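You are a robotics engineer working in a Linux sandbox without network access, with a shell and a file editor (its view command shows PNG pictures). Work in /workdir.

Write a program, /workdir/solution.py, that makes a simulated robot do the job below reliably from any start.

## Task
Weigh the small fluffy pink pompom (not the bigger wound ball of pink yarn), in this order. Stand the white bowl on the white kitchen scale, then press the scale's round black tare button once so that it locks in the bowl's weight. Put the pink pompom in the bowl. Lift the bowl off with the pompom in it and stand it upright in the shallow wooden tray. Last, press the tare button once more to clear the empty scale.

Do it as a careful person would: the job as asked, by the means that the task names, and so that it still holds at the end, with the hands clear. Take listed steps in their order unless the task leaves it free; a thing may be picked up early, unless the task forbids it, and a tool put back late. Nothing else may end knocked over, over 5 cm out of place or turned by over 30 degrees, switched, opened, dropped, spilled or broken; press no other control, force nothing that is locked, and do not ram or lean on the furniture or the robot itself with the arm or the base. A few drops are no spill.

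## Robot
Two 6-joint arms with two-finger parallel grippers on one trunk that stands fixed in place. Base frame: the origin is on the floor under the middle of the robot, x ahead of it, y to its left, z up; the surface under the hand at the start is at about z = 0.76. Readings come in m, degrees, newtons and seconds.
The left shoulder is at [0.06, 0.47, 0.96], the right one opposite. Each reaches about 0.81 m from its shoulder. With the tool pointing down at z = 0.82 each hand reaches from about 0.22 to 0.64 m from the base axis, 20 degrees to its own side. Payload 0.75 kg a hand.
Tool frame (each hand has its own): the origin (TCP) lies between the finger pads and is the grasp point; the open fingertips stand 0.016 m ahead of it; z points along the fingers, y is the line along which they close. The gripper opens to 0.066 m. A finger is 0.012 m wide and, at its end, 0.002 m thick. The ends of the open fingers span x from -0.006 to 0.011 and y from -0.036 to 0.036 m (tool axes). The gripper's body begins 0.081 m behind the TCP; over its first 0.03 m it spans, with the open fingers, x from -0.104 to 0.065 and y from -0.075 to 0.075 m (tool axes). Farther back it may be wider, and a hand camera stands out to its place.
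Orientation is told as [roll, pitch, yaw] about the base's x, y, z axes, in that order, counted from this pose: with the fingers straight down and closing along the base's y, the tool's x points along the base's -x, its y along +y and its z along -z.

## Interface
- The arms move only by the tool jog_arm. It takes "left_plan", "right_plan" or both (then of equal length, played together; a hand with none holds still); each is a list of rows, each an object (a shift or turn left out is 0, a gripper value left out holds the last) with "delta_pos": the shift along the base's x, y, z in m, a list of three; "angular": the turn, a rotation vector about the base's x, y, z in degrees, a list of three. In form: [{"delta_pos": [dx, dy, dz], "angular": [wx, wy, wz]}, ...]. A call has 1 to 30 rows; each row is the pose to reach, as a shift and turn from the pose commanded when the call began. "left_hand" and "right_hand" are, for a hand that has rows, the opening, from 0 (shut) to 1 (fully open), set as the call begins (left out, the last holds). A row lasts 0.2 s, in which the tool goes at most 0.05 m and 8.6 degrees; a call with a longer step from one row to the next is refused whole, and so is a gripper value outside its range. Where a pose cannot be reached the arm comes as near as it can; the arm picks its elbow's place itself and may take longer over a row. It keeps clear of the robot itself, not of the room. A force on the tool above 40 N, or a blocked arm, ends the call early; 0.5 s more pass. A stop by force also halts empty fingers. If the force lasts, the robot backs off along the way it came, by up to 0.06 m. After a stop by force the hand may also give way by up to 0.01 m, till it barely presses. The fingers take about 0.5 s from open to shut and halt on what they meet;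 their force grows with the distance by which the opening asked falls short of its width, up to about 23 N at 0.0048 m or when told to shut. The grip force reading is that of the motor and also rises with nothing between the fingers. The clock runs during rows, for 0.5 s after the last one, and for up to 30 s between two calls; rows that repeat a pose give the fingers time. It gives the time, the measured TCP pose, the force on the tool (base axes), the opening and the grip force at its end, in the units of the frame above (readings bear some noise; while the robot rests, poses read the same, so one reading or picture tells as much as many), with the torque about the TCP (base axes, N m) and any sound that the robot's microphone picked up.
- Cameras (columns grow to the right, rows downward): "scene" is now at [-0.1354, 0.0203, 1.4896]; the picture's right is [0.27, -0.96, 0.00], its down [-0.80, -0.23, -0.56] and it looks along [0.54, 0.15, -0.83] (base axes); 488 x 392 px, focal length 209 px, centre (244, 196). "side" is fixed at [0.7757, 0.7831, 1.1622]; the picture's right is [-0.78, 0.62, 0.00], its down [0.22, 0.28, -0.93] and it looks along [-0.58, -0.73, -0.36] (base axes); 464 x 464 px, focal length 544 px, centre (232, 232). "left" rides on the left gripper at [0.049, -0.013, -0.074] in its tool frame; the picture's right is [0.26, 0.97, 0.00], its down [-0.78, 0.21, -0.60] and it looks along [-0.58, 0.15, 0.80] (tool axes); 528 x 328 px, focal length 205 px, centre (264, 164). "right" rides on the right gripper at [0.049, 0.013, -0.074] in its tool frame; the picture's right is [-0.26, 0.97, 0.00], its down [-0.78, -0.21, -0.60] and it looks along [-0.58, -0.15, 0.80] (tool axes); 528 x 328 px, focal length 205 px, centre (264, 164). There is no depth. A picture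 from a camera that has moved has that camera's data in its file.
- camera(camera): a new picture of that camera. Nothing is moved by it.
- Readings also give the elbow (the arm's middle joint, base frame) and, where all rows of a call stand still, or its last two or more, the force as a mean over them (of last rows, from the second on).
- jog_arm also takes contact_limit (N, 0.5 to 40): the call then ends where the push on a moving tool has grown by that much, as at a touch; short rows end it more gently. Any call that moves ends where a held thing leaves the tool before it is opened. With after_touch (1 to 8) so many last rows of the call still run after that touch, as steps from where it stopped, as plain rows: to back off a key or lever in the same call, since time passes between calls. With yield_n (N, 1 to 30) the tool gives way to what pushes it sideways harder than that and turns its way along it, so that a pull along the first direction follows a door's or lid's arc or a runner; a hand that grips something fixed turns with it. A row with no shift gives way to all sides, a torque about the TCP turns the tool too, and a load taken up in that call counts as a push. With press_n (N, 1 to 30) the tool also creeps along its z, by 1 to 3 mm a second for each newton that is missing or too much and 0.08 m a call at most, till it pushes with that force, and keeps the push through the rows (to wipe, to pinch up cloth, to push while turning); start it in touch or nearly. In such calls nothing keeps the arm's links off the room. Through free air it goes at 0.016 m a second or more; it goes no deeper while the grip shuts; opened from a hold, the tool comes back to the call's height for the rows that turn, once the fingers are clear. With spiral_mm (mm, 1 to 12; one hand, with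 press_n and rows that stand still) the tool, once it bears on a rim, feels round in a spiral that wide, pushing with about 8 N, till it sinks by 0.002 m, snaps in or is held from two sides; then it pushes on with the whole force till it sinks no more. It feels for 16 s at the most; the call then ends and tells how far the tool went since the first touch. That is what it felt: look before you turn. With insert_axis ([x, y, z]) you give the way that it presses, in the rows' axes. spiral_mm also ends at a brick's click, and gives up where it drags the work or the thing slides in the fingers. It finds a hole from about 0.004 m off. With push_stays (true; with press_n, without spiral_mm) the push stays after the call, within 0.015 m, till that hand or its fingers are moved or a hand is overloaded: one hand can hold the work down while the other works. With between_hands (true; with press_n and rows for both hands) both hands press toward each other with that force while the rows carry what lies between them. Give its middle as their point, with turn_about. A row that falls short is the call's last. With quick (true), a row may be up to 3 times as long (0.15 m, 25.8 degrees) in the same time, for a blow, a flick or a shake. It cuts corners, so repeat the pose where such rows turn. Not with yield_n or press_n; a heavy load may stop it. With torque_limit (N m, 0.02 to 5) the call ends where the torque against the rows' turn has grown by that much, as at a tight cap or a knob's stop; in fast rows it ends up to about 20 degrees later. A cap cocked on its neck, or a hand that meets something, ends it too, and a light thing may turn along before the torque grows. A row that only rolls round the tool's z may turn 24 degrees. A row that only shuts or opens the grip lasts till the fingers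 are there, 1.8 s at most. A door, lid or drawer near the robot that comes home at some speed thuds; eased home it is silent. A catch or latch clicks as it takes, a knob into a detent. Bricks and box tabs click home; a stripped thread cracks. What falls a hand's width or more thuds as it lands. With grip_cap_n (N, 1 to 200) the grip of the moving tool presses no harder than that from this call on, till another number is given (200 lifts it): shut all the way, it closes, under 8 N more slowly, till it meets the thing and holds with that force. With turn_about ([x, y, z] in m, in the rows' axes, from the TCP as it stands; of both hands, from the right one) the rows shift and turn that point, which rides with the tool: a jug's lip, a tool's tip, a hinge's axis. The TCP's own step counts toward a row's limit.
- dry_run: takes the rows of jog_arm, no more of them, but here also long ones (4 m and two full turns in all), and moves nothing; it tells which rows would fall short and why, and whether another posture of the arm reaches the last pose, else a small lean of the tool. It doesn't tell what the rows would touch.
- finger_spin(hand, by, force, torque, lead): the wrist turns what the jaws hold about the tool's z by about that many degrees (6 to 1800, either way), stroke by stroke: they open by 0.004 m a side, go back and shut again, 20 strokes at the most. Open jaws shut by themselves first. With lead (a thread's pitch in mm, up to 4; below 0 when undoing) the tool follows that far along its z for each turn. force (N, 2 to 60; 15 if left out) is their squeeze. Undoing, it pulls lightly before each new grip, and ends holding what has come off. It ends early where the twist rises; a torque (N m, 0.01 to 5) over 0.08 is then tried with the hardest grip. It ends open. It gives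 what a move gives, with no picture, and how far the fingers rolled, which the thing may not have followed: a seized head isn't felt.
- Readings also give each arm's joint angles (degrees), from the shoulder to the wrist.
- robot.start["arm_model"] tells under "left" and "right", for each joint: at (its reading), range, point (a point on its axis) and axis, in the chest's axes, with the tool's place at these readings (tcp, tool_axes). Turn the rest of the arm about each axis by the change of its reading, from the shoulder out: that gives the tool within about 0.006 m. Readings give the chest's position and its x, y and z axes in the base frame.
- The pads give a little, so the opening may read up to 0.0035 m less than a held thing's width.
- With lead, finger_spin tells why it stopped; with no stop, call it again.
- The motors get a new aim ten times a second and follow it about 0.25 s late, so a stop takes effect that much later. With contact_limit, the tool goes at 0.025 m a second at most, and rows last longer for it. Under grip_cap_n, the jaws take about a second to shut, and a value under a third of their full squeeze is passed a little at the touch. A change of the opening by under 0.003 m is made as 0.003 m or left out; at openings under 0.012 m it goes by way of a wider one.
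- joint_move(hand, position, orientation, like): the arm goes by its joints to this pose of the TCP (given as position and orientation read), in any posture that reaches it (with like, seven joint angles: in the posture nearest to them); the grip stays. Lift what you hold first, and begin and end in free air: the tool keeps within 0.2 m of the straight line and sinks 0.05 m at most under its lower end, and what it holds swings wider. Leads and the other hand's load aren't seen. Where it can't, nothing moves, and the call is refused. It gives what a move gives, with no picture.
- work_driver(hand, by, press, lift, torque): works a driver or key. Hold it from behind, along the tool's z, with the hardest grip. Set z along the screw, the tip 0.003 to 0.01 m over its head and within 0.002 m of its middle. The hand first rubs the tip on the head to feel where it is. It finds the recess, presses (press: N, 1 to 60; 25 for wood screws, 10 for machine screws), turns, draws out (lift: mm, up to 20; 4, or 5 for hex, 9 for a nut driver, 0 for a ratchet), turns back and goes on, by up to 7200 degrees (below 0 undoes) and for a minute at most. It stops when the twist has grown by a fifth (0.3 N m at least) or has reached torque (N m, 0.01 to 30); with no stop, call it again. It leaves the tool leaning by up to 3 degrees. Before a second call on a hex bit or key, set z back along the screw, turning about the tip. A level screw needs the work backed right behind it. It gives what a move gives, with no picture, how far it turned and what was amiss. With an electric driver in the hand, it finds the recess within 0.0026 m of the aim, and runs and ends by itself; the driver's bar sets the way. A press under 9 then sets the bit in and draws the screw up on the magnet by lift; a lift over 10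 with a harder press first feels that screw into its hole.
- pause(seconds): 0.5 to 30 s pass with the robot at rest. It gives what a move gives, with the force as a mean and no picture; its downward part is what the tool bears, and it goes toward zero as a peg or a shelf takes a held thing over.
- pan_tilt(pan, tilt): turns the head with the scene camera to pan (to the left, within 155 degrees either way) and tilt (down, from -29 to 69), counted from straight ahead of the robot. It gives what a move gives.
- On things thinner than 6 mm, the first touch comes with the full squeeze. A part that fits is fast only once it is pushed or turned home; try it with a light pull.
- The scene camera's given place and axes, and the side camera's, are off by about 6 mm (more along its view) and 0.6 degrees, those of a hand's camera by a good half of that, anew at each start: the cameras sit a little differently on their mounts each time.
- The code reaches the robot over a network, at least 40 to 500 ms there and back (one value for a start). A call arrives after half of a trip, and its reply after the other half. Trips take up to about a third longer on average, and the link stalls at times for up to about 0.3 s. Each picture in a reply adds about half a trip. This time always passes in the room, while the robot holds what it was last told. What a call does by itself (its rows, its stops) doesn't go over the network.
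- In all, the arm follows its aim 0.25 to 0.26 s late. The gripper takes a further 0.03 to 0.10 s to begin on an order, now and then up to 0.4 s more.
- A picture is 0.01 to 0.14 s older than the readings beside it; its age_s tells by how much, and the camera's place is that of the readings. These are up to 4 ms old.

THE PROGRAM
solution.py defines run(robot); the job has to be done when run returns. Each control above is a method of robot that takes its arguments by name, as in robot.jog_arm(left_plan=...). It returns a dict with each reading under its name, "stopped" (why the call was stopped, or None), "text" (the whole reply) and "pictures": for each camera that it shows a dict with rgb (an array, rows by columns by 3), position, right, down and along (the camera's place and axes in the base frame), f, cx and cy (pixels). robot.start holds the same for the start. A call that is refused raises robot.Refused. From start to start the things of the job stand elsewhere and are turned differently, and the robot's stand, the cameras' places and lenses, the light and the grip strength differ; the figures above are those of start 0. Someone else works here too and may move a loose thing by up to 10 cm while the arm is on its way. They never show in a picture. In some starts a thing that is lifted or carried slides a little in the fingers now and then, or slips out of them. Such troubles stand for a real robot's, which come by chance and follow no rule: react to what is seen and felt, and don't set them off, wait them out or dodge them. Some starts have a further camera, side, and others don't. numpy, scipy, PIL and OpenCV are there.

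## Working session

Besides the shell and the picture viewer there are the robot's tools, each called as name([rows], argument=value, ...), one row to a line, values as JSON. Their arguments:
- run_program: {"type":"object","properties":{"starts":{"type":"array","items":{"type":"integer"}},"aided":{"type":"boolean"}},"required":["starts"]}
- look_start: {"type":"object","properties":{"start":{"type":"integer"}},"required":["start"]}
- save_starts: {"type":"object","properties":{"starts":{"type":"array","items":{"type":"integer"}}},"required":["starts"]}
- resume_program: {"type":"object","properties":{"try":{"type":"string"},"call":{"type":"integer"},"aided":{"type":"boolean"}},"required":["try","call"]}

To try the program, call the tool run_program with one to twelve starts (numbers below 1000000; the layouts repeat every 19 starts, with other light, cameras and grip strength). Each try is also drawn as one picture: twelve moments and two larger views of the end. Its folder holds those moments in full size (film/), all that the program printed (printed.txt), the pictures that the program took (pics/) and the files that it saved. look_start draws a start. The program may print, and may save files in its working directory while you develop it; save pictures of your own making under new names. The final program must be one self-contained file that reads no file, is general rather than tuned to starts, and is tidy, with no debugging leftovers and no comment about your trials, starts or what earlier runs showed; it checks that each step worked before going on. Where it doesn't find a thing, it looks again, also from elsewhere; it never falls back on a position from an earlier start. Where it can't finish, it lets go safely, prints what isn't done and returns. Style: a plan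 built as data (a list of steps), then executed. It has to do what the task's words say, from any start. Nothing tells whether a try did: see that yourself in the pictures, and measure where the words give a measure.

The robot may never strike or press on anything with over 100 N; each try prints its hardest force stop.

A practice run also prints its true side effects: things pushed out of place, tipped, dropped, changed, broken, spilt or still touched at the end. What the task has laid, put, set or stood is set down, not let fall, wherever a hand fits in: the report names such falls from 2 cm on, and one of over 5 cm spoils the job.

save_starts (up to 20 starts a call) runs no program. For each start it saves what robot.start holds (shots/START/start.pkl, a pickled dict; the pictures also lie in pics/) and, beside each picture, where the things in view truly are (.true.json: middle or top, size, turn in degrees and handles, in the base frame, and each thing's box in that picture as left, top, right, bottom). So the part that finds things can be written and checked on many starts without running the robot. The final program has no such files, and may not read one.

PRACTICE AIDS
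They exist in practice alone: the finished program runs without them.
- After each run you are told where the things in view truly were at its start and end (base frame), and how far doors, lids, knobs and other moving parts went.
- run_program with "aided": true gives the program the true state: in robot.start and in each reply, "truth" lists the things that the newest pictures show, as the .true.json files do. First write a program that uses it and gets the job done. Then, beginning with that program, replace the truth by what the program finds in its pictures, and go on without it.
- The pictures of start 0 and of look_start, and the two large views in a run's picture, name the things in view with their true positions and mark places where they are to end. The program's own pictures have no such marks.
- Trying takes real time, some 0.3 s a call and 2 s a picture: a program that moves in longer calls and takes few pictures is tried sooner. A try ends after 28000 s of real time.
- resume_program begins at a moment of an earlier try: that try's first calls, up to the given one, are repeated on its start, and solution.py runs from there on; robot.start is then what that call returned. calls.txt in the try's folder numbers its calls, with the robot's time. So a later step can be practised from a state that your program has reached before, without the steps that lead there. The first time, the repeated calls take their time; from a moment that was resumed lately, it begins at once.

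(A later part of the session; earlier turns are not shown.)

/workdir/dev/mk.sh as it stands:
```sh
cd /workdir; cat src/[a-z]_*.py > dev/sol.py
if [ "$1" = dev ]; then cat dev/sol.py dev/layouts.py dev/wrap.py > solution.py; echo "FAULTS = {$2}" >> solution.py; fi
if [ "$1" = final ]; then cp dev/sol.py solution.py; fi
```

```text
truly, at the start (base frame, m): cereal bowl middle [0.39, -0.26, 0.794], turned -72.0 degrees; kitchen scale pan top [0.448, 0.0, 0.778], turned -90.0 degrees; kitchen scale tare button middle [0.344, -0.055, 0.779], slid to -0.0 (shut 0.0, open 0.002); pompom middle [0.424, 0.147, 0.78]; bowl top [0.39, -0.26, 0.768], turned -72.0 degrees; wooden tray top [0.32, 0.337, 0.763], turned 95.0 degrees; kitchen scale middle [0.43, 0.0, 0.769], turned -90.0 degrees; pompom tie middle [0.479, 0.147, 0.764]; wooden tray middle [0.32, 0.337, 0.775], turned 95.0 degrees; cream second upper arch middle [0.589, 0.21, 0.781], turned to 168.0 degrees (shut 0.0, open 180.0); cream second lower arch middle [0.589, 0.21, 0.772], turned to 168.0 degrees (shut 0.0, open 180.0); index card middle [0.525, -0.405, 0.761], turned -87.0 degrees; pompom middle [0.659, 0.148, 0.786]; loose yarn middle [0.657, -0.271, 0.773]; pompom maker half middle [0.672, 0.214, 0.785], turned 1.0 degrees; pompom hanging loop middle [0.675, 0.099, 0.765]
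truly, at the end (base frame, m): cereal bowl middle [0.323, 0.348, 0.798], turned -83.0 degrees; kitchen scale pan top [0.448, 0.0, 0.778], turned -90.0 degrees; kitchen scale tare button middle [0.344, -0.055, 0.779], slid to -0.0 (shut 0.0, open 0.002); pompom middle [0.328, 0.343, 0.792]; bowl top [0.323, 0.348, 0.772], turned -83.0 degrees; wooden tray top [0.32, 0.337, 0.763], turned 95.0 degrees; pompom tie middle [0.351, 0.344, 0.779]; wooden tray middle [0.32, 0.337, 0.775], turned 95.0 degrees; pompom maker half middle [0.55, 0.51, 0.785], turned -78.0 degrees; red first upper arch middle [0.544, 0.505, 0.782], turned to 0.0 degrees (shut 0.0, open 180.0); index card middle [0.525, -0.405, 0.761], turned -87.0 degrees; red first lower arch middle [0.544, 0.505, 0.771], turned to 0.0 degrees (shut 0.0, open 180.0); red second upper arch middle [0.556, 0.515, 0.782], turned to -0.0 degrees (shut 0.0, open 180.0); red second lower arch middle [0.556, 0.515, 0.771], turned to -0.0 degrees (shut 0.0, open 180.0); pompom maker middle [0.55, 0.51, 0.768], turned -78.0 degrees; ink pad middle [0.565, -0.55, 0.768], turned -90.0 degrees
truly, parts that move: kitchen scale tare button slides from 0 (shut) to 2 (open) mm: -0 at the start, -0 to 1.8 on the way, -0 at the end; cream second upper arch turns from 0 (shut) to 180 (open) degrees: 168 at the start, 168 to 168 on the way, 168 at the end; cream second lower arch turns from 0 (shut) to 180 (open) degrees: 168 at the start, 168 to 168 on the way, 168 at the end; red first upper arch turns from 0 (shut) to 180 (open) degrees: 0 at the start, 0 to 0 on the way, 0 at the end; red first lower arch turns from 0 (shut) to 180 (open) degrees: 0 at the start, 0 to 0 on the way, 0 at the end; red second upper arch turns from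 0 (shut) to 180 (open) degrees: -0 at the start, -0 to -0 on the way, -0 at the end; red second lower arch turns from 0 (shut) to 180 (open) degrees: -0 at the start, -0 to -0 on the way, -0 at the end; yarn winder spindle turns from 0 (shut) to 360 (open) degrees: 0 at the start, 0 to 0 on the way, 0 at the end
Done: stand the bowl on the scale.
Done: tare the scale with the bowl on it.
Done: put the pompom in the bowl.
Done: stand the bowl in the tray.
Done: clear the empty scale.

start 725412: the program ran to its end; ended at 181 s after 157 calls; force stops 0; side effects: none; picture: runs/020_start725412/film.png
truly, at the start (base frame, m): cereal bowl middle [0.443, -0.231, 0.794], turned -17.0 degrees; kitchen scale pan top [0.448, 0.0, 0.778], turned -90.0 degrees; kitchen scale tare button middle [0.344, -0.055, 0.779], slid to -0.0 (shut 0.0, open 0.002); pompom middle [0.424, 0.147, 0.78]; bowl top [0.443, -0.231, 0.768], turned -17.0 degrees; wooden tray top [0.398, 0.32, 0.763], turned 166.0 degrees; pompom tie middle [0.479, 0.147, 0.764]; wooden tray middle [0.398, 0.32, 0.775], turned 166.0 degrees; kitchen scale middle [0.43, 0.0, 0.769], turned -90.0 degrees; cream second upper arch middle [0.589, 0.21, 0.781], turned to 168.0 degrees (shut 0.0, open 180.0); cream second lower arch middle [0.589, 0.21, 0.772], turned to 168.0 degrees (shut 0.0, open 180.0); pompom middle [0.659, 0.148, 0.786]; index card middle [0.525, -0.405, 0.761], turned -87.0 degrees; pompom maker half middle [0.672, 0.214, 0.785], turned 1.0 degrees
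truly, at the end (base frame, m): cereal bowl middle [0.395, 0.317, 0.798], turned 4.0 degrees; kitchen scale pan top [0.448, 0.0, 0.778], turned -90.0 degrees; kitchen scale tare button middle [0.344, -0.055, 0.779], slid to -0.0 (shut 0.0, open 0.002); pompom middle [0.404, 0.309, 0.792]; bowl top [0.395, 0.317, 0.772], turned 4.0 degrees; wooden tray top [0.398, 0.32, 0.763], turned 166.0 degrees; pompom tie middle [0.4, 0.332, 0.779]; wooden tray middle [0.398, 0.32, 0.775], turned 166.0 degrees; pompom maker half middle [0.55, 0.51, 0.785], turned -78.0 degrees; red first upper arch middle [0.544, 0.505, 0.782], turned to 0.0 degrees (shut 0.0, open 180.0); red first lower arch middle [0.544, 0.505, 0.771], turned to 0.0 degrees (shut 0.0, open 180.0); red second upper arch middle [0.556, 0.515, 0.782], turned to -0.0 degrees (shut 0.0, open 180.0); index card middle [0.525, -0.405, 0.761], turned -87.0 degrees; red second lower arch middle [0.556, 0.515, 0.771], turned to -0.0 degrees (shut 0.0, open 180.0); pompom maker middle [0.55, 0.51, 0.768], turned -78.0 degrees; ink pad middle [0.565, -0.55, 0.768], turned -90.0 degrees
truly, parts that move: kitchen scale tare button slides from 0 (shut) to 2 (open) mm: -0 at the start, -0 to 1.8 on the way, -0 at the end; cream second upper arch turns from 0 (shut) to 180 (open) degrees: 168 at the start, 168 to 168 on the way, 168 at the end; cream second lower arch turns from 0 (shut) to 180 (open) degrees: 168 at the start, 168 to 168 on the way, 168 at the end; red first upper arch turns from 0 (shut) to 180 (open) degrees: 0 at the start, 0 to 0 on the way, 0 at the end; red first lower arch turns from 0 (shut) to 180 (open) degrees: 0 at the start, 0 to 0 on the way, 0 at the end; red second upper arch turns from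 0 (shut) to 180 (open) degrees: -0 at the start, -0 to -0 on the way, -0 at the end; red second lower arch turns from 0 (shut) to 180 (open) degrees: -0 at the start, -0 to -0 on the way, -0 at the end; orange first upper arch turns from 0 (shut) to 180 (open) degrees: 0 at the start, 0 to 0 on the way, 0 at the end
Done: stand the bowl on the scale.
Done: tare the scale with the bowl on it.
Done: put the pompom in the bowl.
Done: stand the bowl in the tray.
Done: clear the empty scale.
```

```bash
cd /workdir && grep -n "shown\[:40\]" src/*.py; cut -c1-170 runs/020_start611402/calls.txt | sed -n 100,160p; ls runs/020_start611402/pics | grep png | tail -32 | tr '\n' ' '
```

```text
src/d_fit.py:113:    if not (shown[:40].all() or shown[-40:].all()):
100 119.3 s jog_arm
101 120.5 s jog_arm
102 121.5 s jog_arm
103 121.6 s camera
104 123.0 s jog_arm
105 124.2 s jog_arm
106 125.4 s jog_arm
107 126.7 s jog_arm
108 127.9 s jog_arm
109 129.1 s jog_arm
110 130.3 s jog_arm
111 131.5 s jog_arm
112 132.7 s jog_arm
113 133.9 s jog_arm
114 135.3 s jog_arm
115 135.4 s camera
116 135.7 s camera
117 137.6 s jog_arm
118 138.7 s jog_arm
119 143.5 s jog_arm
120 145.3 s jog_arm
121 146.7 s jog_arm
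122 148.9 s jog_arm
123 150.0 s pan_tilt
124 150.1 s camera
125 151.7 s pan_tilt
126 151.8 s camera
127 152.5 s dry_run
128 152.6 s dry_run
129 154.8 s jog_arm
130 154.9 s camera
131 156.7 s jog_arm
132 157.5 s jog_arm
133 158.5 s jog_arm
134 159.3 s jog_arm
135 159.4 s camera
136 162.3 s jog_arm
137 162.4 s camera
138 165.2 s jog_arm
139 166.7 s jog_arm
140 167.5 s jog_arm
141 167.6 s camera
142 168.9 s jog_arm
143 169.7 s jog_arm
144 169.8 s camera
145 170.2 s camera
146 172.2 s jog_arm
147 173.0 s jog_arm
148 177.8 s jog_arm
149 179.7 s jog_arm
150 181.1 s jog_arm
151 183.6 s jog_arm
152 184.7 s pan_tilt
153 184.8 s camera
154 186.3 s pan_tilt
155 186.4 s camera
156 187.0 s dry_run
157 190.6 s jog_arm
158 191.4 s jog_arm
159 191.5 s camera
160 192.8 s jog_arm
064_right.png 068_scene.png 070_scene.png 075_left.png 080_left.png 082_left.png 090_left.png 093_left.png 101_scene.png 103_scene.png 108_left.png 113_left.png 116_left.png 121_left.png 135_left.png 136_scene.png 145_scene.png 147_scene.png 151_left.png 156_left.png 159_left.png 163_left.png 166_left.png 167_scene.png 176_scene.png 178_scene.png 182_right.png 185_right.png 188_right.png 190_right.png 195_right.png 199_scene.png 
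```

View /workdir/runs/020_start611402/film.png

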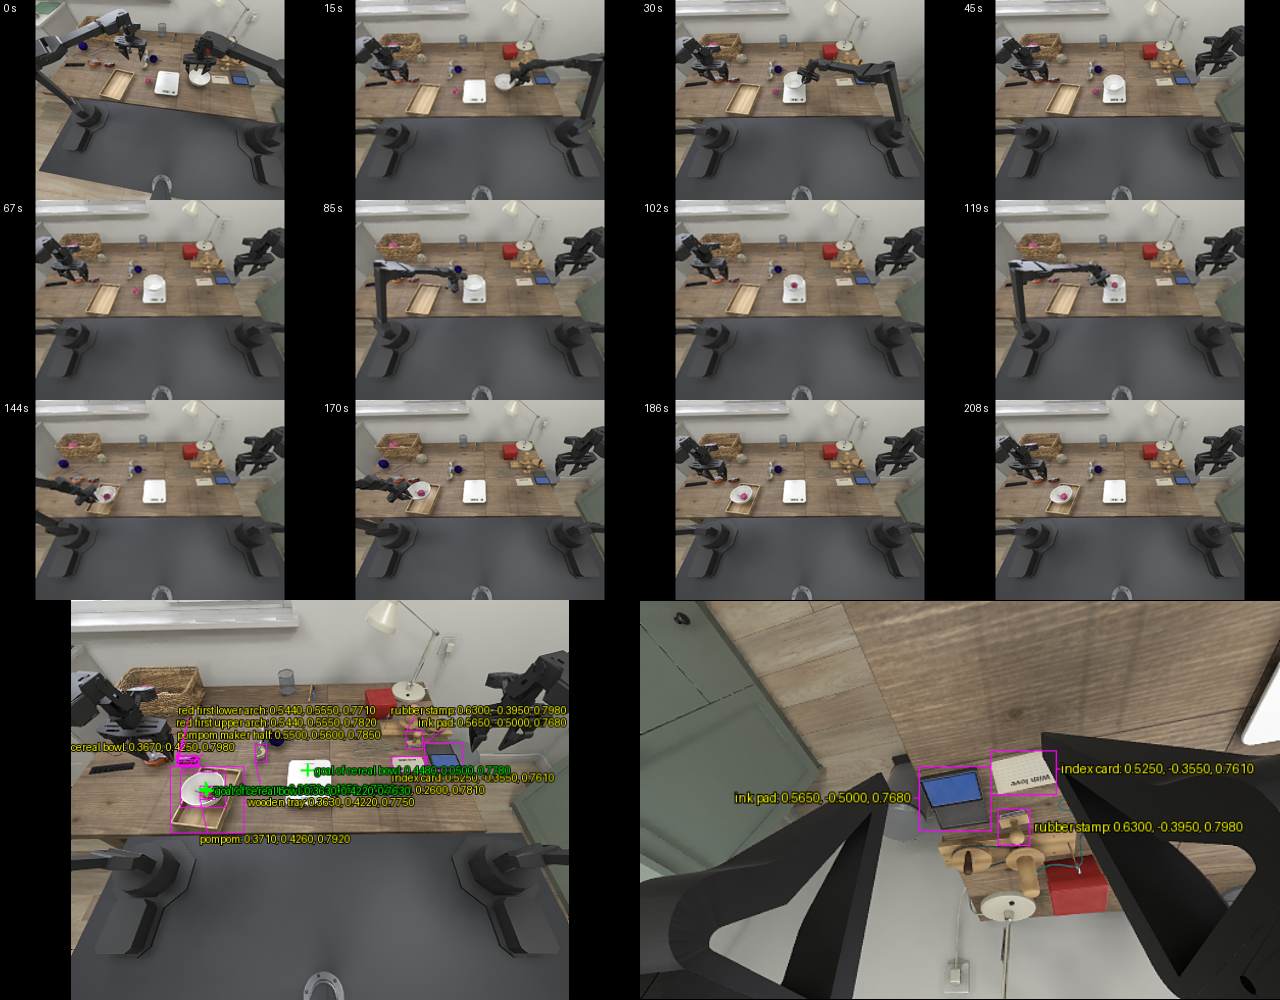

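```bash
cd /workdir && python - <<'EOF'
import cv2,numpy as np
d='/workdir/runs/020_start611402/pics/'
a=[cv2.imread(d+n) for n in ('121_left.png','135_left.png','151_left.png')]
b=[cv2.resize(cv2.imread(d+n)[120:284,40:304],None,fx=2,fy=2,interpolation=cv2.INTER_CUBIC) for n in ('136_scene.png','145_scene.png','176_scene.png')]
cv2.imwrite('dev/m1.png',np.vstack([np.hstack(a),np.hstack(b)]))
EOF
```

```text
(no output)
```

View /workdir/dev/m1.png

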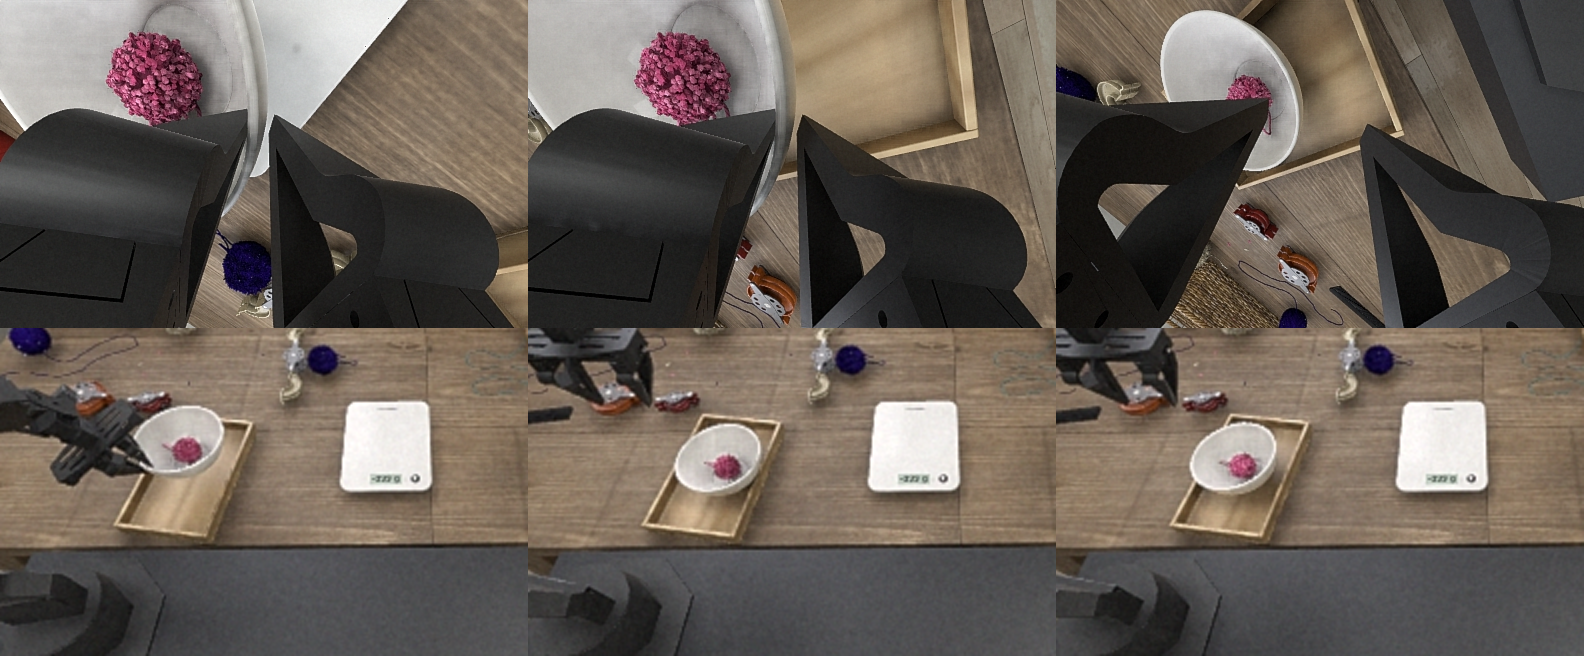

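```bash
cd /workdir && python - <<'EOF'
p='src/d_fit.py'
s=open(p).read()
old='''    if not (shown[:40].all() or shown[-40:].all()):
'''
new='''    if not any(half.all() for half in np.split(shown, 2)):
'''
assert old in s
open(p,'w').write(s.replace(old,new))
EOF
bash dev/mk.sh final && md5sum solution.py && diff <(cat src_bak_018/*.py) solution.py; ls runs/020_start668407/pics | grep png | head -16 | tr '\n' ' '
python - <<'EOF'
import cv2,numpy as np,glob
d='/workdir/runs/020_start668407/pics/'
fs=[f for f in sorted(glob.glob(d+'*.png')) if '000_' not in f]
sc=[f for f in fs if 'scene' in f][:2]; hd=[f for f in fs if 'scene' not in f][:2]
print(sc,hd)
a=[cv2.imread(f) for f in hd]
b=[cv2.resize(cv2.imread(f)[100:264,140:404],None,fx=2,fy=2,interpolation=cv2.INTER_CUBIC) for f in sc]
cv2.imwrite('/workdir/dev/m1.png',np.vstack([np.hstack(a),np.hstack(b)]))
EOF
```

```text
6f28cd73320601c4a38766020b9a7814  solution.py
501c501
<     if not (shown[:40].all() or shown[-40:].all()):
---
>     if not any(half.all() for half in np.split(shown, 2)):
000_left.png 000_right.png 000_scene.png 000_side.png 005_scene.png 010_right.png 014_right.png 019_scene.png 024_right.png 027_right.png 029_right.png 034_right.png 044_right.png 045_scene.png 046_right.png 050_right.png ['/workdir/runs/020_start668407/pics/005_scene.png', '/workdir/runs/020_start668407/pics/019_scene.png'] ['/workdir/runs/020_start668407/pics/010_right.png', '/workdir/runs/020_start668407/pics/014_right.png']
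```

View /workdir/dev/m1.png

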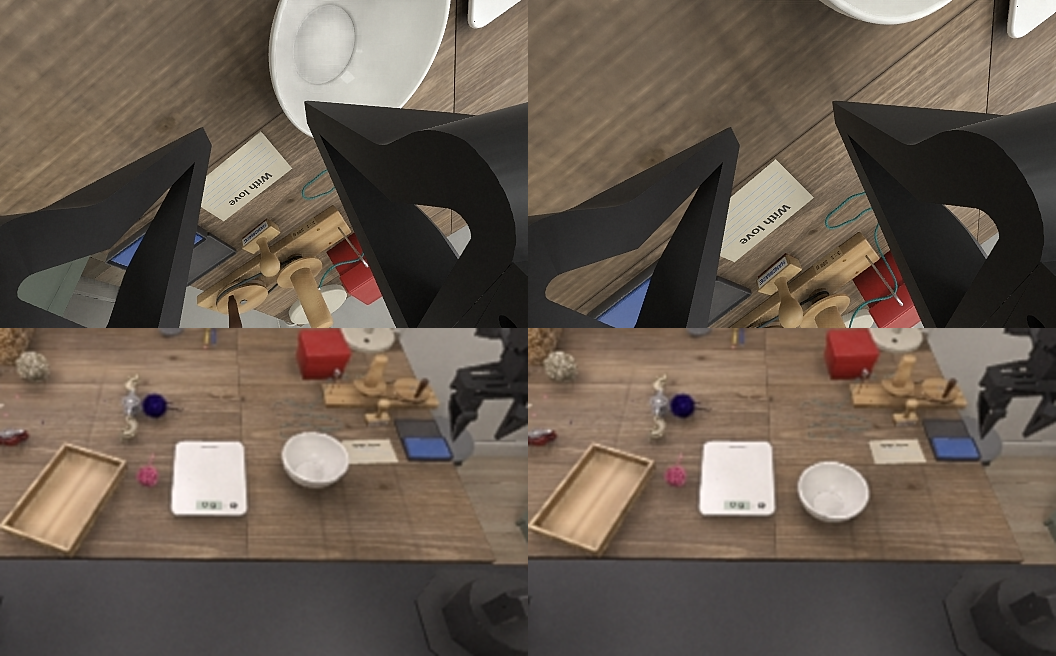

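run_program(starts=[736813,748214,759615,771016,782417,793818,805219,816620,828021,839422,850823,862224])

```text
start 736813: the program ran to its end; ended at 225 s after 180 calls; force stops 0; side effects: none; picture: runs/021_start736813/film.png
truly, at the start (base frame, m): cereal bowl middle [0.437, -0.184, 0.794], turned 90.0 degrees; kitchen scale pan top [0.448, 0.0, 0.778], turned -90.0 degrees; kitchen scale tare button middle [0.344, -0.055, 0.779], slid to -0.0 (shut 0.0, open 0.002); pompom middle [0.424, 0.147, 0.78]; bowl top [0.437, -0.184, 0.768], turned 90.0 degrees; wooden tray top [0.329, 0.423, 0.763], turned 116.0 degrees; kitchen scale middle [0.43, 0.0, 0.769], turned -90.0 degrees; pompom tie middle [0.479, 0.147, 0.764]; loose yarn middle [0.657, -0.271, 0.773]; index card middle [0.525, -0.405, 0.761], turned -87.0 degrees; wooden tray middle [0.329, 0.423, 0.775], turned 116.0 degrees
truly, at the end (base frame, m): cereal bowl middle [0.329, 0.43, 0.798], turned 89.0 degrees; kitchen scale pan top [0.448, 0.0, 0.778], turned -90.0 degrees; kitchen scale tare button middle [0.344, -0.055, 0.779], slid to -0.0 (shut 0.0, open 0.002); pompom middle [0.338, 0.413, 0.792]; bowl top [0.329, 0.43, 0.772], turned 89.0 degrees; wooden tray top [0.329, 0.423, 0.763], turned 116.0 degrees; pompom tie middle [0.346, 0.44, 0.777]; wooden tray middle [0.329, 0.423, 0.775], turned 116.0 degrees; pompom maker half middle [0.55, 0.51, 0.785], turned -78.0 degrees; red first upper arch middle [0.544, 0.505, 0.782], turned to 0.0 degrees (shut 0.0, open 180.0); index card middle [0.525, -0.405, 0.761], turned -87.0 degrees; red first lower arch middle [0.544, 0.505, 0.771], turned to 0.0 degrees (shut 0.0, open 180.0); red second upper arch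 middle [0.556, 0.515, 0.782], turned to -0.0 degrees (shut 0.0, open 180.0); red second lower arch middle [0.556, 0.515, 0.771], turned to -0.0 degrees (shut 0.0, open 180.0); pompom maker middle [0.55, 0.51, 0.768], turned -78.0 degrees; ink pad middle [0.565, -0.55, 0.768], turned -90.0 degrees
truly, parts that move: kitchen scale tare button slides from 0 (shut) to 2 (open) mm: -0 at the start, -0 to 2 on the way, -0 at the end; red first upper arch turns from 0 (shut) to 180 (open) degrees: 0 at the start, 0 to 0 on the way, 0 at the end; red first lower arch turns from 0 (shut) to 180 (open) degrees: 0 at the start, 0 to 0 on the way, 0 at the end; red second upper arch turns from 0 (shut) to 180 (open) degrees: -0 at the start, -0 to -0 on the way, -0 at the end; red second lower arch turns from 0 (shut) to 180 (open) degrees: -0 at the start, -0 to -0 on the way, -0 at the end; yarn winder spindle turns from 0 (shut) to 360 (open) degrees: 0 at the start, 0 to 0 on the way, 0 at the end; cream second upper arch turns from 0 (shut) to 180 (open) degrees: 168 at the start, 168 to 168 on the way, 168 at the end; cream second lower arch turns from 0 (shut) to 180 (open) degrees: 168 at the start, 168 to 168 on the way, 168 at the end
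Done: stand the bowl on the scale.
Done: tare the scale with the bowl on it.
Done: put the pompom in the bowl.
Trying to stand the bowl in the tray: the bowl hangs loose in the fingers.
Done: stand the bowl in the tray.
Done: clear the empty scale.

start 748214: the program ran to its end; ended at 210 s after 147 calls; force stops 0; side effects: none; picture: runs/021_start748214/film.png
truly, at the start (base frame, m): cereal bowl middle [0.355, -0.185, 0.794], turned -10.0 degrees; kitchen scale pan top [0.448, 0.05, 0.778], turned -90.0 degrees; kitchen scale tare button middle [0.344, -0.005, 0.779], slid to -0.0 (shut 0.0, open 0.002); pompom middle [0.424, 0.197, 0.78]; bowl top [0.355, -0.185, 0.768], turned -10.0 degrees; wooden tray top [0.354, 0.441, 0.763], turned 129.0 degrees; kitchen scale middle [0.43, 0.05, 0.769], turned -90.0 degrees; pompom tie middle [0.479, 0.197, 0.764]; wooden tray middle [0.354, 0.441, 0.775], turned 129.0 degrees; cream second upper arch middle [0.589, 0.26, 0.781], turned to 168.0 degrees (shut 0.0, open 180.0); cream second lower arch middle [0.589, 0.26, 0.772], turned to 168.0 degrees (shut 0.0, open 180.0)
truly, at the end (base frame, m): cereal bowl middle [0.356, 0.447, 0.798], turned -22.0 degrees; kitchen scale pan top [0.448, 0.05, 0.778], turned -90.0 degrees; kitchen scale tare button middle [0.344, -0.005, 0.779], slid to -0.0 (shut 0.0, open 0.002); pompom middle [0.359, 0.45, 0.792]; bowl top [0.356, 0.447, 0.772], turned -22.0 degrees; wooden tray top [0.354, 0.441, 0.763], turned 129.0 degrees; pompom tie middle [0.367, 0.47, 0.782]; wooden tray middle [0.354, 0.441, 0.775], turned 129.0 degrees; index card middle [0.525, -0.355, 0.761], turned -87.0 degrees; ink pad middle [0.565, -0.5, 0.768], turned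 -90.0 degrees; pompom maker half middle [0.55, 0.56, 0.785], turned -78.0 degrees; red first upper arch middle [0.544, 0.555, 0.782], turned to 0.0 degrees (shut 0.0, open 180.0); red first lower arch middle [0.544, 0.555, 0.771], turned to 0.0 degrees (shut 0.0, open 180.0); cream second upper arch middle [0.589, 0.26, 0.781], turned to 168.0 degrees (shut 0.0, open 180.0); rubber stamp middle [0.63, -0.395, 0.798], turned -84.0 degrees; cream second lower arch middle [0.589, 0.26, 0.772], turned to 168.0 degrees (shut 0.0, open 180.0)
truly, parts that move: kitchen scale tare button slides from 0 (shut) to 2 (open) mm: -0 at the start, -0 to 2 on the way, -0 at the end; cream second upper arch turns from 0 (shut) to 180 (open) degrees: 168 at the start, 168 to 168 on the way, 168 at the end; cream second lower arch turns from 0 (shut) to 180 (open) degrees: 168 at the start, 168 to 168 on the way, 168 at the end; red first upper arch turns from 0 (shut) to 180 (open) degrees: 0 at the start, 0 to 0 on the way, 0 at the end; red first lower arch turns from 0 (shut) to 180 (open) degrees: 0 at the start, 0 to 0 on the way, 0 at the end; yarn winder spindle turns from 0 (shut) to 360 (open) degrees: 0 at the start, 0 to 0 on the way, 0 at the end; cream first upper arch turns from 0 (shut) to 180 (open) degrees: 172 at the start, 172 to 172 on the way, 172 at the end; cream first lower arch turns from 0 (shut) to 180 (open) degrees: 172 at the start, 172 to 172 on the way, 172 at the end
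Done: stand the bowl on the scale.
Done: tare the scale with the bowl on it.
Done: put the pompom in the bowl.
Done: stand the bowl in the tray.
Done: clear the empty scale.

start 759615: the program ran to its end; ended at 187 s after 143 calls; force stops 0; side effects: none; picture: runs/021_start759615/film.png
truly, at the start (base frame, m): cereal bowl middle [0.383, -0.323, 0.794], turned -91.0 degrees; kitchen scale pan top [0.448, 0.0, 0.778], turned -90.0 degrees; kitchen scale tare button middle [0.344, -0.055, 0.779], slid to -0.0 (shut 0.0, open 0.002); pompom middle [0.424, 0.147, 0.78]; bowl top [0.383, -0.323, 0.768], turned -91.0 degrees; wooden tray top [0.322, 0.384, 0.763], turned -89.0 degrees; kitchen scale middle [0.43, 0.0, 0.769], turned -90.0 degrees; pompom tie middle [0.479, 0.147, 0.764]; cream second upper arch middle [0.589, 0.21, 0.781], turned to 168.0 degrees (shut 0.0, open 180.0); index card middle [0.525, -0.405, 0.761], turned -87.0 degrees; cream second lower arch middle [0.589, 0.21, 0.772], turned to 168.0 degrees (shut 0.0, open 180.0); loose yarn middle [0.657, -0.271, 0.773]; wooden tray middle [0.322, 0.384, 0.775], turned -89.0 degrees; pompom middle [0.659, 0.148, 0.786]; pompom hanging loop middle [0.675, 0.099, 0.765]; pompom maker half middle [0.672, 0.214, 0.785], turned 1.0 degrees
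truly, at the end (base frame, m): cereal bowl middle [0.323, 0.384, 0.798], turned -94.0 degrees; kitchen scale pan top [0.448, 0.0, 0.778], turned -90.0 degrees; pompom middle [0.328, 0.379, 0.792]; bowl top [0.323, 0.384, 0.772], turned -94.0 degrees; wooden tray top [0.322, 0.384, 0.763], turned -89.0 degrees; pompom tie middle [0.331, 0.409, 0.78]; wooden tray middle [0.322, 0.384, 0.775], turned -89.0 degrees; pompom maker half middle [0.55, 0.51, 0.785], turned -78.0 degrees; red first upper arch middle [0.544, 0.505, 0.782], turned to 0.0 degrees (shut 0.0, open 180.0); index card middle [0.525, -0.405, 0.761], turned -87.0 degrees; red first lower arch middle [0.544, 0.505, 0.771], turned to 0.0 degrees (shut 0.0, open 180.0); red second upper arch middle [0.556, 0.515, 0.782], turned to -0.0 degrees (shut 0.0, open 180.0); red second lower arch middle [0.556, 0.515, 0.771], turned to -0.0 degrees (shut 0.0, open 180.0); pompom maker middle [0.55, 0.51, 0.768], turned -78.0 degrees; ink pad middle [0.565, -0.55, 0.768], turned -90.0 degrees; rubber stamp middle [0.63, -0.445, 0.798], turned -84.0 degrees
truly, parts that move: kitchen scale tare button slides from 0 (shut) to 2 (open) mm: -0 at the start, -0 to 2 on the way, -0 at the end; cream second upper arch turns from 0 (shut) to 180 (open) degrees: 168 at the start, 168 to 168 on the way, 168 at the end; cream second lower arch turns from 0 (shut) to 180 (open) degrees: 168 at the start, 168 to 168 on the way, 168 at the end; red first upper arch turns from 0 (shut) to 180 (open) degrees: 0 at the start, 0 to 0 on the way, 0 at the end; red first lower arch turns from 0 (shut) to 180 (open) degrees: 0 at the start, 0 to 0 on the way, 0 at the end; red second upper arch turns from 0 (shut) to 180 (open) degrees: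 -0 at the start, -0 to -0 on the way, -0 at the end; red second lower arch turns from 0 (shut) to 180 (open) degrees: -0 at the start, -0 to -0 on the way, -0 at the end; yarn winder spindle turns from 0 (shut) to 360 (open) degrees: 0 at the start, 0 to 0 on the way, 0 at the end
Done: stand the bowl on the scale.
Done: tare the scale with the bowl on it.
Done: put the pompom in the bowl.
Done: stand the bowl in the tray.
Done: clear the empty scale.

start 771016: the program ran to its end; ended at 173 s after 144 calls; force stops 0; side effects: none; picture: runs/021_start771016/film.png
truly, at the start (base frame, m): cereal bowl middle [0.365, -0.218, 0.794], turned 17.0 degrees; kitchen scale pan top [0.448, 0.0, 0.778], turned -90.0 degrees; kitchen scale tare button middle [0.344, -0.055, 0.779], slid to -0.0 (shut 0.0, open 0.002); pompom middle [0.424, 0.147, 0.78]; bowl top [0.365, -0.218, 0.768], turned 17.0 degrees; wooden tray top [0.329, 0.376, 0.763], turned -3.0 degrees; kitchen scale middle [0.43, 0.0, 0.769], turned -90.0 degrees; pompom tie middle [0.479, 0.147, 0.764]; cream second upper arch middle [0.589, 0.21, 0.781], turned to 168.0 degrees (shut 0.0, open 180.0); cream second lower arch middle [0.589, 0.21, 0.772], turned to 168.0 degrees (shut 0.0, open 180.0); wooden tray middle [0.329, 0.376, 0.775], turned -3.0 degrees; pompom middle [0.659, 0.148, 0.786]; pompom maker half middle [0.672, 0.214, 0.785], turned 1.0 degrees; pompom hanging loop middle [0.675, 0.099, 0.765]; index card middle [0.525, -0.405, 0.761], turned -87.0 degrees; pompom maker middle [0.672, 0.214, 0.768], turned 1.0 degrees
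truly, at the end (base frame, m): cereal bowl middle [0.331, 0.373, 0.798], turned 11.0 degrees; kitchen scale pan top [0.448, 0.0, 0.778], turned -90.0 degrees; kitchen scale tare button middle [0.344, -0.055, 0.779], slid to -0.0 (shut 0.0, open 0.002); pompom middle [0.337, 0.364, 0.792]; bowl top [0.331, 0.373, 0.772], turned 11.0 degrees; wooden tray top [0.329, 0.376, 0.763], turned -3.0 degrees; pompom tie middle [0.359, 0.376, 0.779]; wooden tray middle [0.329, 0.376, 0.775], turned -3.0 degrees; pompom maker half middle [0.55, 0.51, 0.785], turned -78.0 degrees; red first upper arch middle [0.544, 0.505, 0.782], turned to 0.0 degrees (shut 0.0, open 180.0); index card middle [0.525, -0.405, 0.761], turned -87.0 degrees; red first lower arch middle [0.544, 0.505, 0.771], turned to 0.0 degrees (shut 0.0, open 180.0); red second upper arch middle [0.556, 0.515, 0.782], turned to -0.0 degrees (shut 0.0, open 180.0); pompom maker middle [0.55, 0.51, 0.768], turned -78.0 degrees; ink pad middle [0.565, -0.55, 0.768], turned -90.0 degrees; orange first upper arch middle [0.549, 0.654, 0.781], turned to 0.0 degrees (shut 0.0, open 180.0)
truly, parts that move: kitchen scale tare button slides from 0 (shut) to 2 (open) mm: -0 at the start, -0 to 2 on the way, -0 at the end; cream second upper arch turns from 0 (shut) to 180 (open) degrees: 168 at the start, 168 to 168 on the way, 168 at the end; cream second lower arch turns from 0 (shut) to 180 (open) degrees: 168 at the start, 168 to 168 on the way, 168 at the end; red first upper arch turns from 0 (shut) to 180 (open) degrees: 0 at the start, 0 to 0 on the way, 0 at the end; red first lower arch turns from 0 (shut) to 180 (open) degrees: 0 at the start, 0 to 0 on the way, 0 at the end; red second upper arch turns from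 0 (shut) to 180 (open) degrees: -0 at the start, -0 to -0 on the way, -0 at the end; orange first upper arch turns from 0 (shut) to 180 (open) degrees: 0 at the start, 0 to 0 on the way, 0 at the end; cream first upper arch turns from 0 (shut) to 180 (open) degrees: 172 at the start, 172 to 172 on the way, 172 at the end
Done: stand the bowl on the scale.
Done: tare the scale with the bowl on it.
Done: put the pompom in the bowl.
Done: stand the bowl in the tray.
Done: clear the empty scale.

start 782417: the program ran to its end; ended at 202 s after 137 calls; force stops 0; side effects: none; picture: runs/021_start782417/film.png
truly, at the start (base frame, m): cereal bowl middle [0.345, -0.24, 0.794], turned 60.0 degrees; kitchen scale pan top [0.448, 0.0, 0.778], turned -90.0 degrees; kitchen scale tare button middle [0.344, -0.055, 0.779], slid to -0.0 (shut 0.0, open 0.002); pompom middle [0.424, 0.147, 0.78]; bowl top [0.345, -0.24, 0.768], turned 60.0 degrees; wooden tray top [0.295, 0.258, 0.763], turned -80.0 degrees; kitchen scale middle [0.43, 0.0, 0.769], turned -90.0 degrees; wooden tray middle [0.295, 0.258, 0.775], turned -80.0 degrees; index card middle [0.525, -0.405, 0.761], turned -87.0 degrees; loose yarn middle [0.657, -0.271, 0.773]; pompom tie middle [0.479, 0.147, 0.764]; rubber stamp middle [0.63, -0.445, 0.798], turned -84.0 degrees
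truly, at the end (base frame, m): cereal bowl middle [0.299, 0.263, 0.798], turned 19.0 degrees; kitchen scale pan top [0.448, 0.0, 0.778], turned -90.0 degrees; kitchen scale tare button middle [0.344, -0.055, 0.779], slid to -0.0 (shut 0.0, open 0.002); pompom middle [0.297, 0.256, 0.792]; bowl top [0.299, 0.263, 0.772], turned 19.0 degrees; wooden tray top [0.295, 0.258, 0.763], turned -80.0 degrees; pompom tie middle [0.304, 0.275, 0.778]; wooden tray middle [0.295, 0.258, 0.775], turned -80.0 degrees; pompom maker half middle [0.55, 0.51, 0.785], turned -78.0 degrees; red first upper arch middle [0.544, 0.505, 0.782], turned to 0.0 degrees (shut 0.0, open 180.0); red first lower arch middle [0.544, 0.505, 0.771], turned to 0.0 degrees (shut 0.0, open 180.0); index card middle [0.525, -0.405, 0.761], turned -87.0 degrees; ink pad middle [0.565, -0.55, 0.768], turned -90.0 degrees; orange first upper arch middle [0.549, 0.654, 0.781], turned to 0.0 degrees (shut 0.0, open 180.0); rubber stamp middle [0.63, -0.445, 0.798], turned -84.0 degrees; pompom maker half middle [0.565, 0.655, 0.785], turned -98.0 degrees
truly, parts that move: kitchen scale tare button slides from 0 (shut) to 2 (open) mm: -0 at the start, -0 to 2 on the way, -0 at the end; red first upper arch turns from 0 (shut) to 180 (open) degrees: 0 at the start, 0 to 0 on the way, 0 at the end; red first lower arch turns from 0 (shut) to 180 (open) degrees: 0 at the start, 0 to 0 on the way, 0 at the end; orange first upper arch turns from 0 (shut) to 180 (open) degrees: 0 at the start, 0 to 0 on the way, 0 at the end; yarn winder spindle turns from 0 (shut) to 360 (open) degrees: 0 at the start, 0 to 0 on the way, 0 at the end; cream second upper arch turns from 0 (shut) to 180 (open) degrees: 168 at the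 start, 168 to 168 on the way, 168 at the end; cream second lower arch turns from 0 (shut) to 180 (open) degrees: 168 at the start, 168 to 168 on the way, 168 at the end; cream first upper arch turns from 0 (shut) to 180 (open) degrees: 172 at the start, 172 to 172 on the way, 172 at the end
Done: stand the bowl on the scale.
Done: tare the scale with the bowl on it.
Done: put the pompom in the bowl.
Done: stand the bowl in the tray.
Done: clear the empty scale.

start 793818: the program ran to its end; ended at 175 s after 152 calls; force stops 0; side effects: none; picture: runs/021_start793818/film.png
truly, at the start (base frame, m): cereal bowl middle [0.371, -0.209, 0.794], turned 13.0 degrees; kitchen scale pan top [0.448, 0.0, 0.778], turned -90.0 degrees; kitchen scale tare button middle [0.344, -0.055, 0.779], slid to -0.0 (shut 0.0, open 0.002); pompom middle [0.424, 0.147, 0.78]; bowl top [0.371, -0.209, 0.768], turned 13.0 degrees; wooden tray top [0.311, 0.34, 0.763], turned -83.0 degrees; kitchen scale middle [0.43, 0.0, 0.769], turned -90.0 degrees; pompom tie middle [0.479, 0.147, 0.764]; wooden tray middle [0.311, 0.34, 0.775], turned -83.0 degrees; cream second upper arch middle [0.589, 0.21, 0.781], turned to 168.0 degrees (shut 0.0, open 180.0); cream second lower arch middle [0.589, 0.21, 0.772], turned to 168.0 degrees (shut 0.0, open 180.0); pompom middle [0.659, 0.148, 0.786]; pompom maker half middle [0.672, 0.214, 0.785], turned 1.0 degrees; pompom hanging loop middle [0.675, 0.099, 0.765]; index card middle [0.525, -0.405, 0.761], turned -87.0 degrees; loose yarn middle [0.657, -0.271, 0.773]
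truly, at the end (base frame, m): cereal bowl middle [0.308, 0.347, 0.798], turned -2.0 degrees; kitchen scale pan top [0.448, 0.0, 0.778], turned -90.0 degrees; kitchen scale tare button middle [0.344, -0.055, 0.779], slid to -0.0 (shut 0.0, open 0.002); pompom middle [0.315, 0.343, 0.792]; bowl top [0.308, 0.347, 0.772], turned -2.0 degrees; wooden tray top [0.311, 0.34, 0.763], turned -83.0 degrees; pompom tie middle [0.32, 0.368, 0.779]; wooden tray middle [0.311, 0.34, 0.775], turned -83.0 degrees; pompom maker half middle [0.55, 0.51, 0.785], turned -78.0 degrees; red first upper arch middle [0.544, 0.505, 0.782], turned to 0.0 degrees (shut 0.0, open 180.0); red first lower arch middle [0.544, 0.505, 0.771], turned to 0.0 degrees (shut 0.0, open 180.0); red second upper arch middle [0.556, 0.515, 0.782], turned to -0.0 degrees (shut 0.0, open 180.0); index card middle [0.525, -0.405, 0.761], turned -87.0 degrees; pompom maker middle [0.55, 0.51, 0.768], turned -78.0 degrees; ink pad middle [0.565, -0.55, 0.768], turned -90.0 degrees; orange first upper arch middle [0.549, 0.654, 0.781], turned to 0.0 degrees (shut 0.0, open 180.0)
truly, parts that move: kitchen scale tare button slides from 0 (shut) to 2 (open) mm: -0 at the start, -0 to 2 on the way, -0 at the end; cream second upper arch turns from 0 (shut) to 180 (open) degrees: 168 at the start, 168 to 168 on the way, 168 at the end; cream second lower arch turns from 0 (shut) to 180 (open) degrees: 168 at the start, 168 to 168 on the way, 168 at the end; red first upper arch turns from 0 (shut) to 180 (open) degrees: 0 at the start, 0 to 0 on the way, 0 at the end; red second upper arch turns from 0 (shut) to 180 (open) degrees: -0 at the start, -0 to -0 on the way, -0 at the end; orange first upper arch turns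 from 0 (shut) to 180 (open) degrees: 0 at the start, 0 to 0 on the way, 0 at the end; red first lower arch turns from 0 (shut) to 180 (open) degrees: 0 at the start, 0 to 0 on the way, 0 at the end; yarn winder spindle turns from 0 (shut) to 360 (open) degrees: 0 at the start, 0 to 0 on the way, 0 at the end
Done: stand the bowl on the scale.
Done: tare the scale with the bowl on it.
Done: put the pompom in the bowl.
Done: stand the bowl in the tray.
Done: clear the empty scale.

start 805219: the program ran to its end; ended at 189 s after 148 calls; force stops 0; side effects: none; picture: runs/021_start805219/film.png
truly, at the start (base frame, m): cereal bowl middle [0.37, -0.181, 0.794], turned 169.0 degrees; kitchen scale pan top [0.448, 0.05, 0.778], turned -90.0 degrees; kitchen scale tare button middle [0.344, -0.005, 0.779], slid to -0.0 (shut 0.0, open 0.002); pompom middle [0.424, 0.197, 0.78]; bowl top [0.37, -0.181, 0.768], turned 169.0 degrees; wooden tray top [0.327, 0.44, 0.763], turned -68.0 degrees; kitchen scale middle [0.43, 0.05, 0.769], turned -90.0 degrees; pompom tie middle [0.479, 0.197, 0.764]; wooden tray middle [0.327, 0.44, 0.775], turned -68.0 degrees
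truly, at the end (base frame, m): cereal bowl middle [0.327, 0.444, 0.798], turned 158.0 degrees; kitchen scale pan top [0.448, 0.05, 0.778], turned -90.0 degrees; kitchen scale tare button middle [0.344, -0.005, 0.779], slid to -0.0 (shut 0.0, open 0.002); pompom middle [0.332, 0.444, 0.792]; bowl top [0.327, 0.444, 0.772], turned 158.0 degrees; wooden tray top [0.327, 0.44, 0.763], turned -68.0 degrees; pompom tie middle [0.358, 0.456, 0.786]; wooden tray middle [0.327, 0.44, 0.775], turned -68.0 degrees; index card middle [0.525, -0.355, 0.761], turned -87.0 degrees; ink pad middle [0.565, -0.5, 0.768], turned -90.0 degrees; pompom maker half middle [0.55, 0.56, 0.785], turned -78.0 degrees; red first upper arch middle [0.544, 0.555, 0.782], turned to 0.0 degrees (shut 0.0, open 180.0); red first lower arch middle [0.544, 0.555, 0.771], turned to 0.0 degrees (shut 0.0, open 180.0); rubber stamp middle [0.63, -0.395, 0.798], turned -84.0 degrees; cream second upper arch middle [0.589, 0.26, 0.781], turned to 168.0 degrees (shut 0.0, open 180.0); cream second lower arch middle [0.589, 0.26, 0.772], turned to 168.0 degrees (shut 0.0, open 180.0)
truly, parts that move: kitchen scale tare button slides from 0 (shut) to 2 (open) mm: -0 at the start, -0 to 2 on the way, -0 at the end; red first upper arch turns from 0 (shut) to 180 (open) degrees: 0 at the start, 0 to 0 on the way, 0 at the end; cream second upper arch turns from 0 (shut) to 180 (open) degrees: 168 at the start, 168 to 168 on the way, 168 at the end; cream second lower arch turns from 0 (shut) to 180 (open) degrees: 168 at the start, 168 to 168 on the way, 168 at the end; red first lower arch turns from 0 (shut) to 180 (open) degrees: 0 at the start, 0 to 0 on the way, 0 at the end; yarn winder spindle turns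 from 0 (shut) to 360 (open) degrees: 0 at the start, 0 to 0 on the way, 0 at the end; cream first upper arch turns from 0 (shut) to 180 (open) degrees: 172 at the start, 172 to 172 on the way, 172 at the end; cream first lower arch turns from 0 (shut) to 180 (open) degrees: 172 at the start, 172 to 172 on the way, 172 at the end
Done: stand the bowl on the scale.
Done: tare the scale with the bowl on it.
Done: put the pompom in the bowl.
Done: stand the bowl in the tray.
Done: clear the empty scale.

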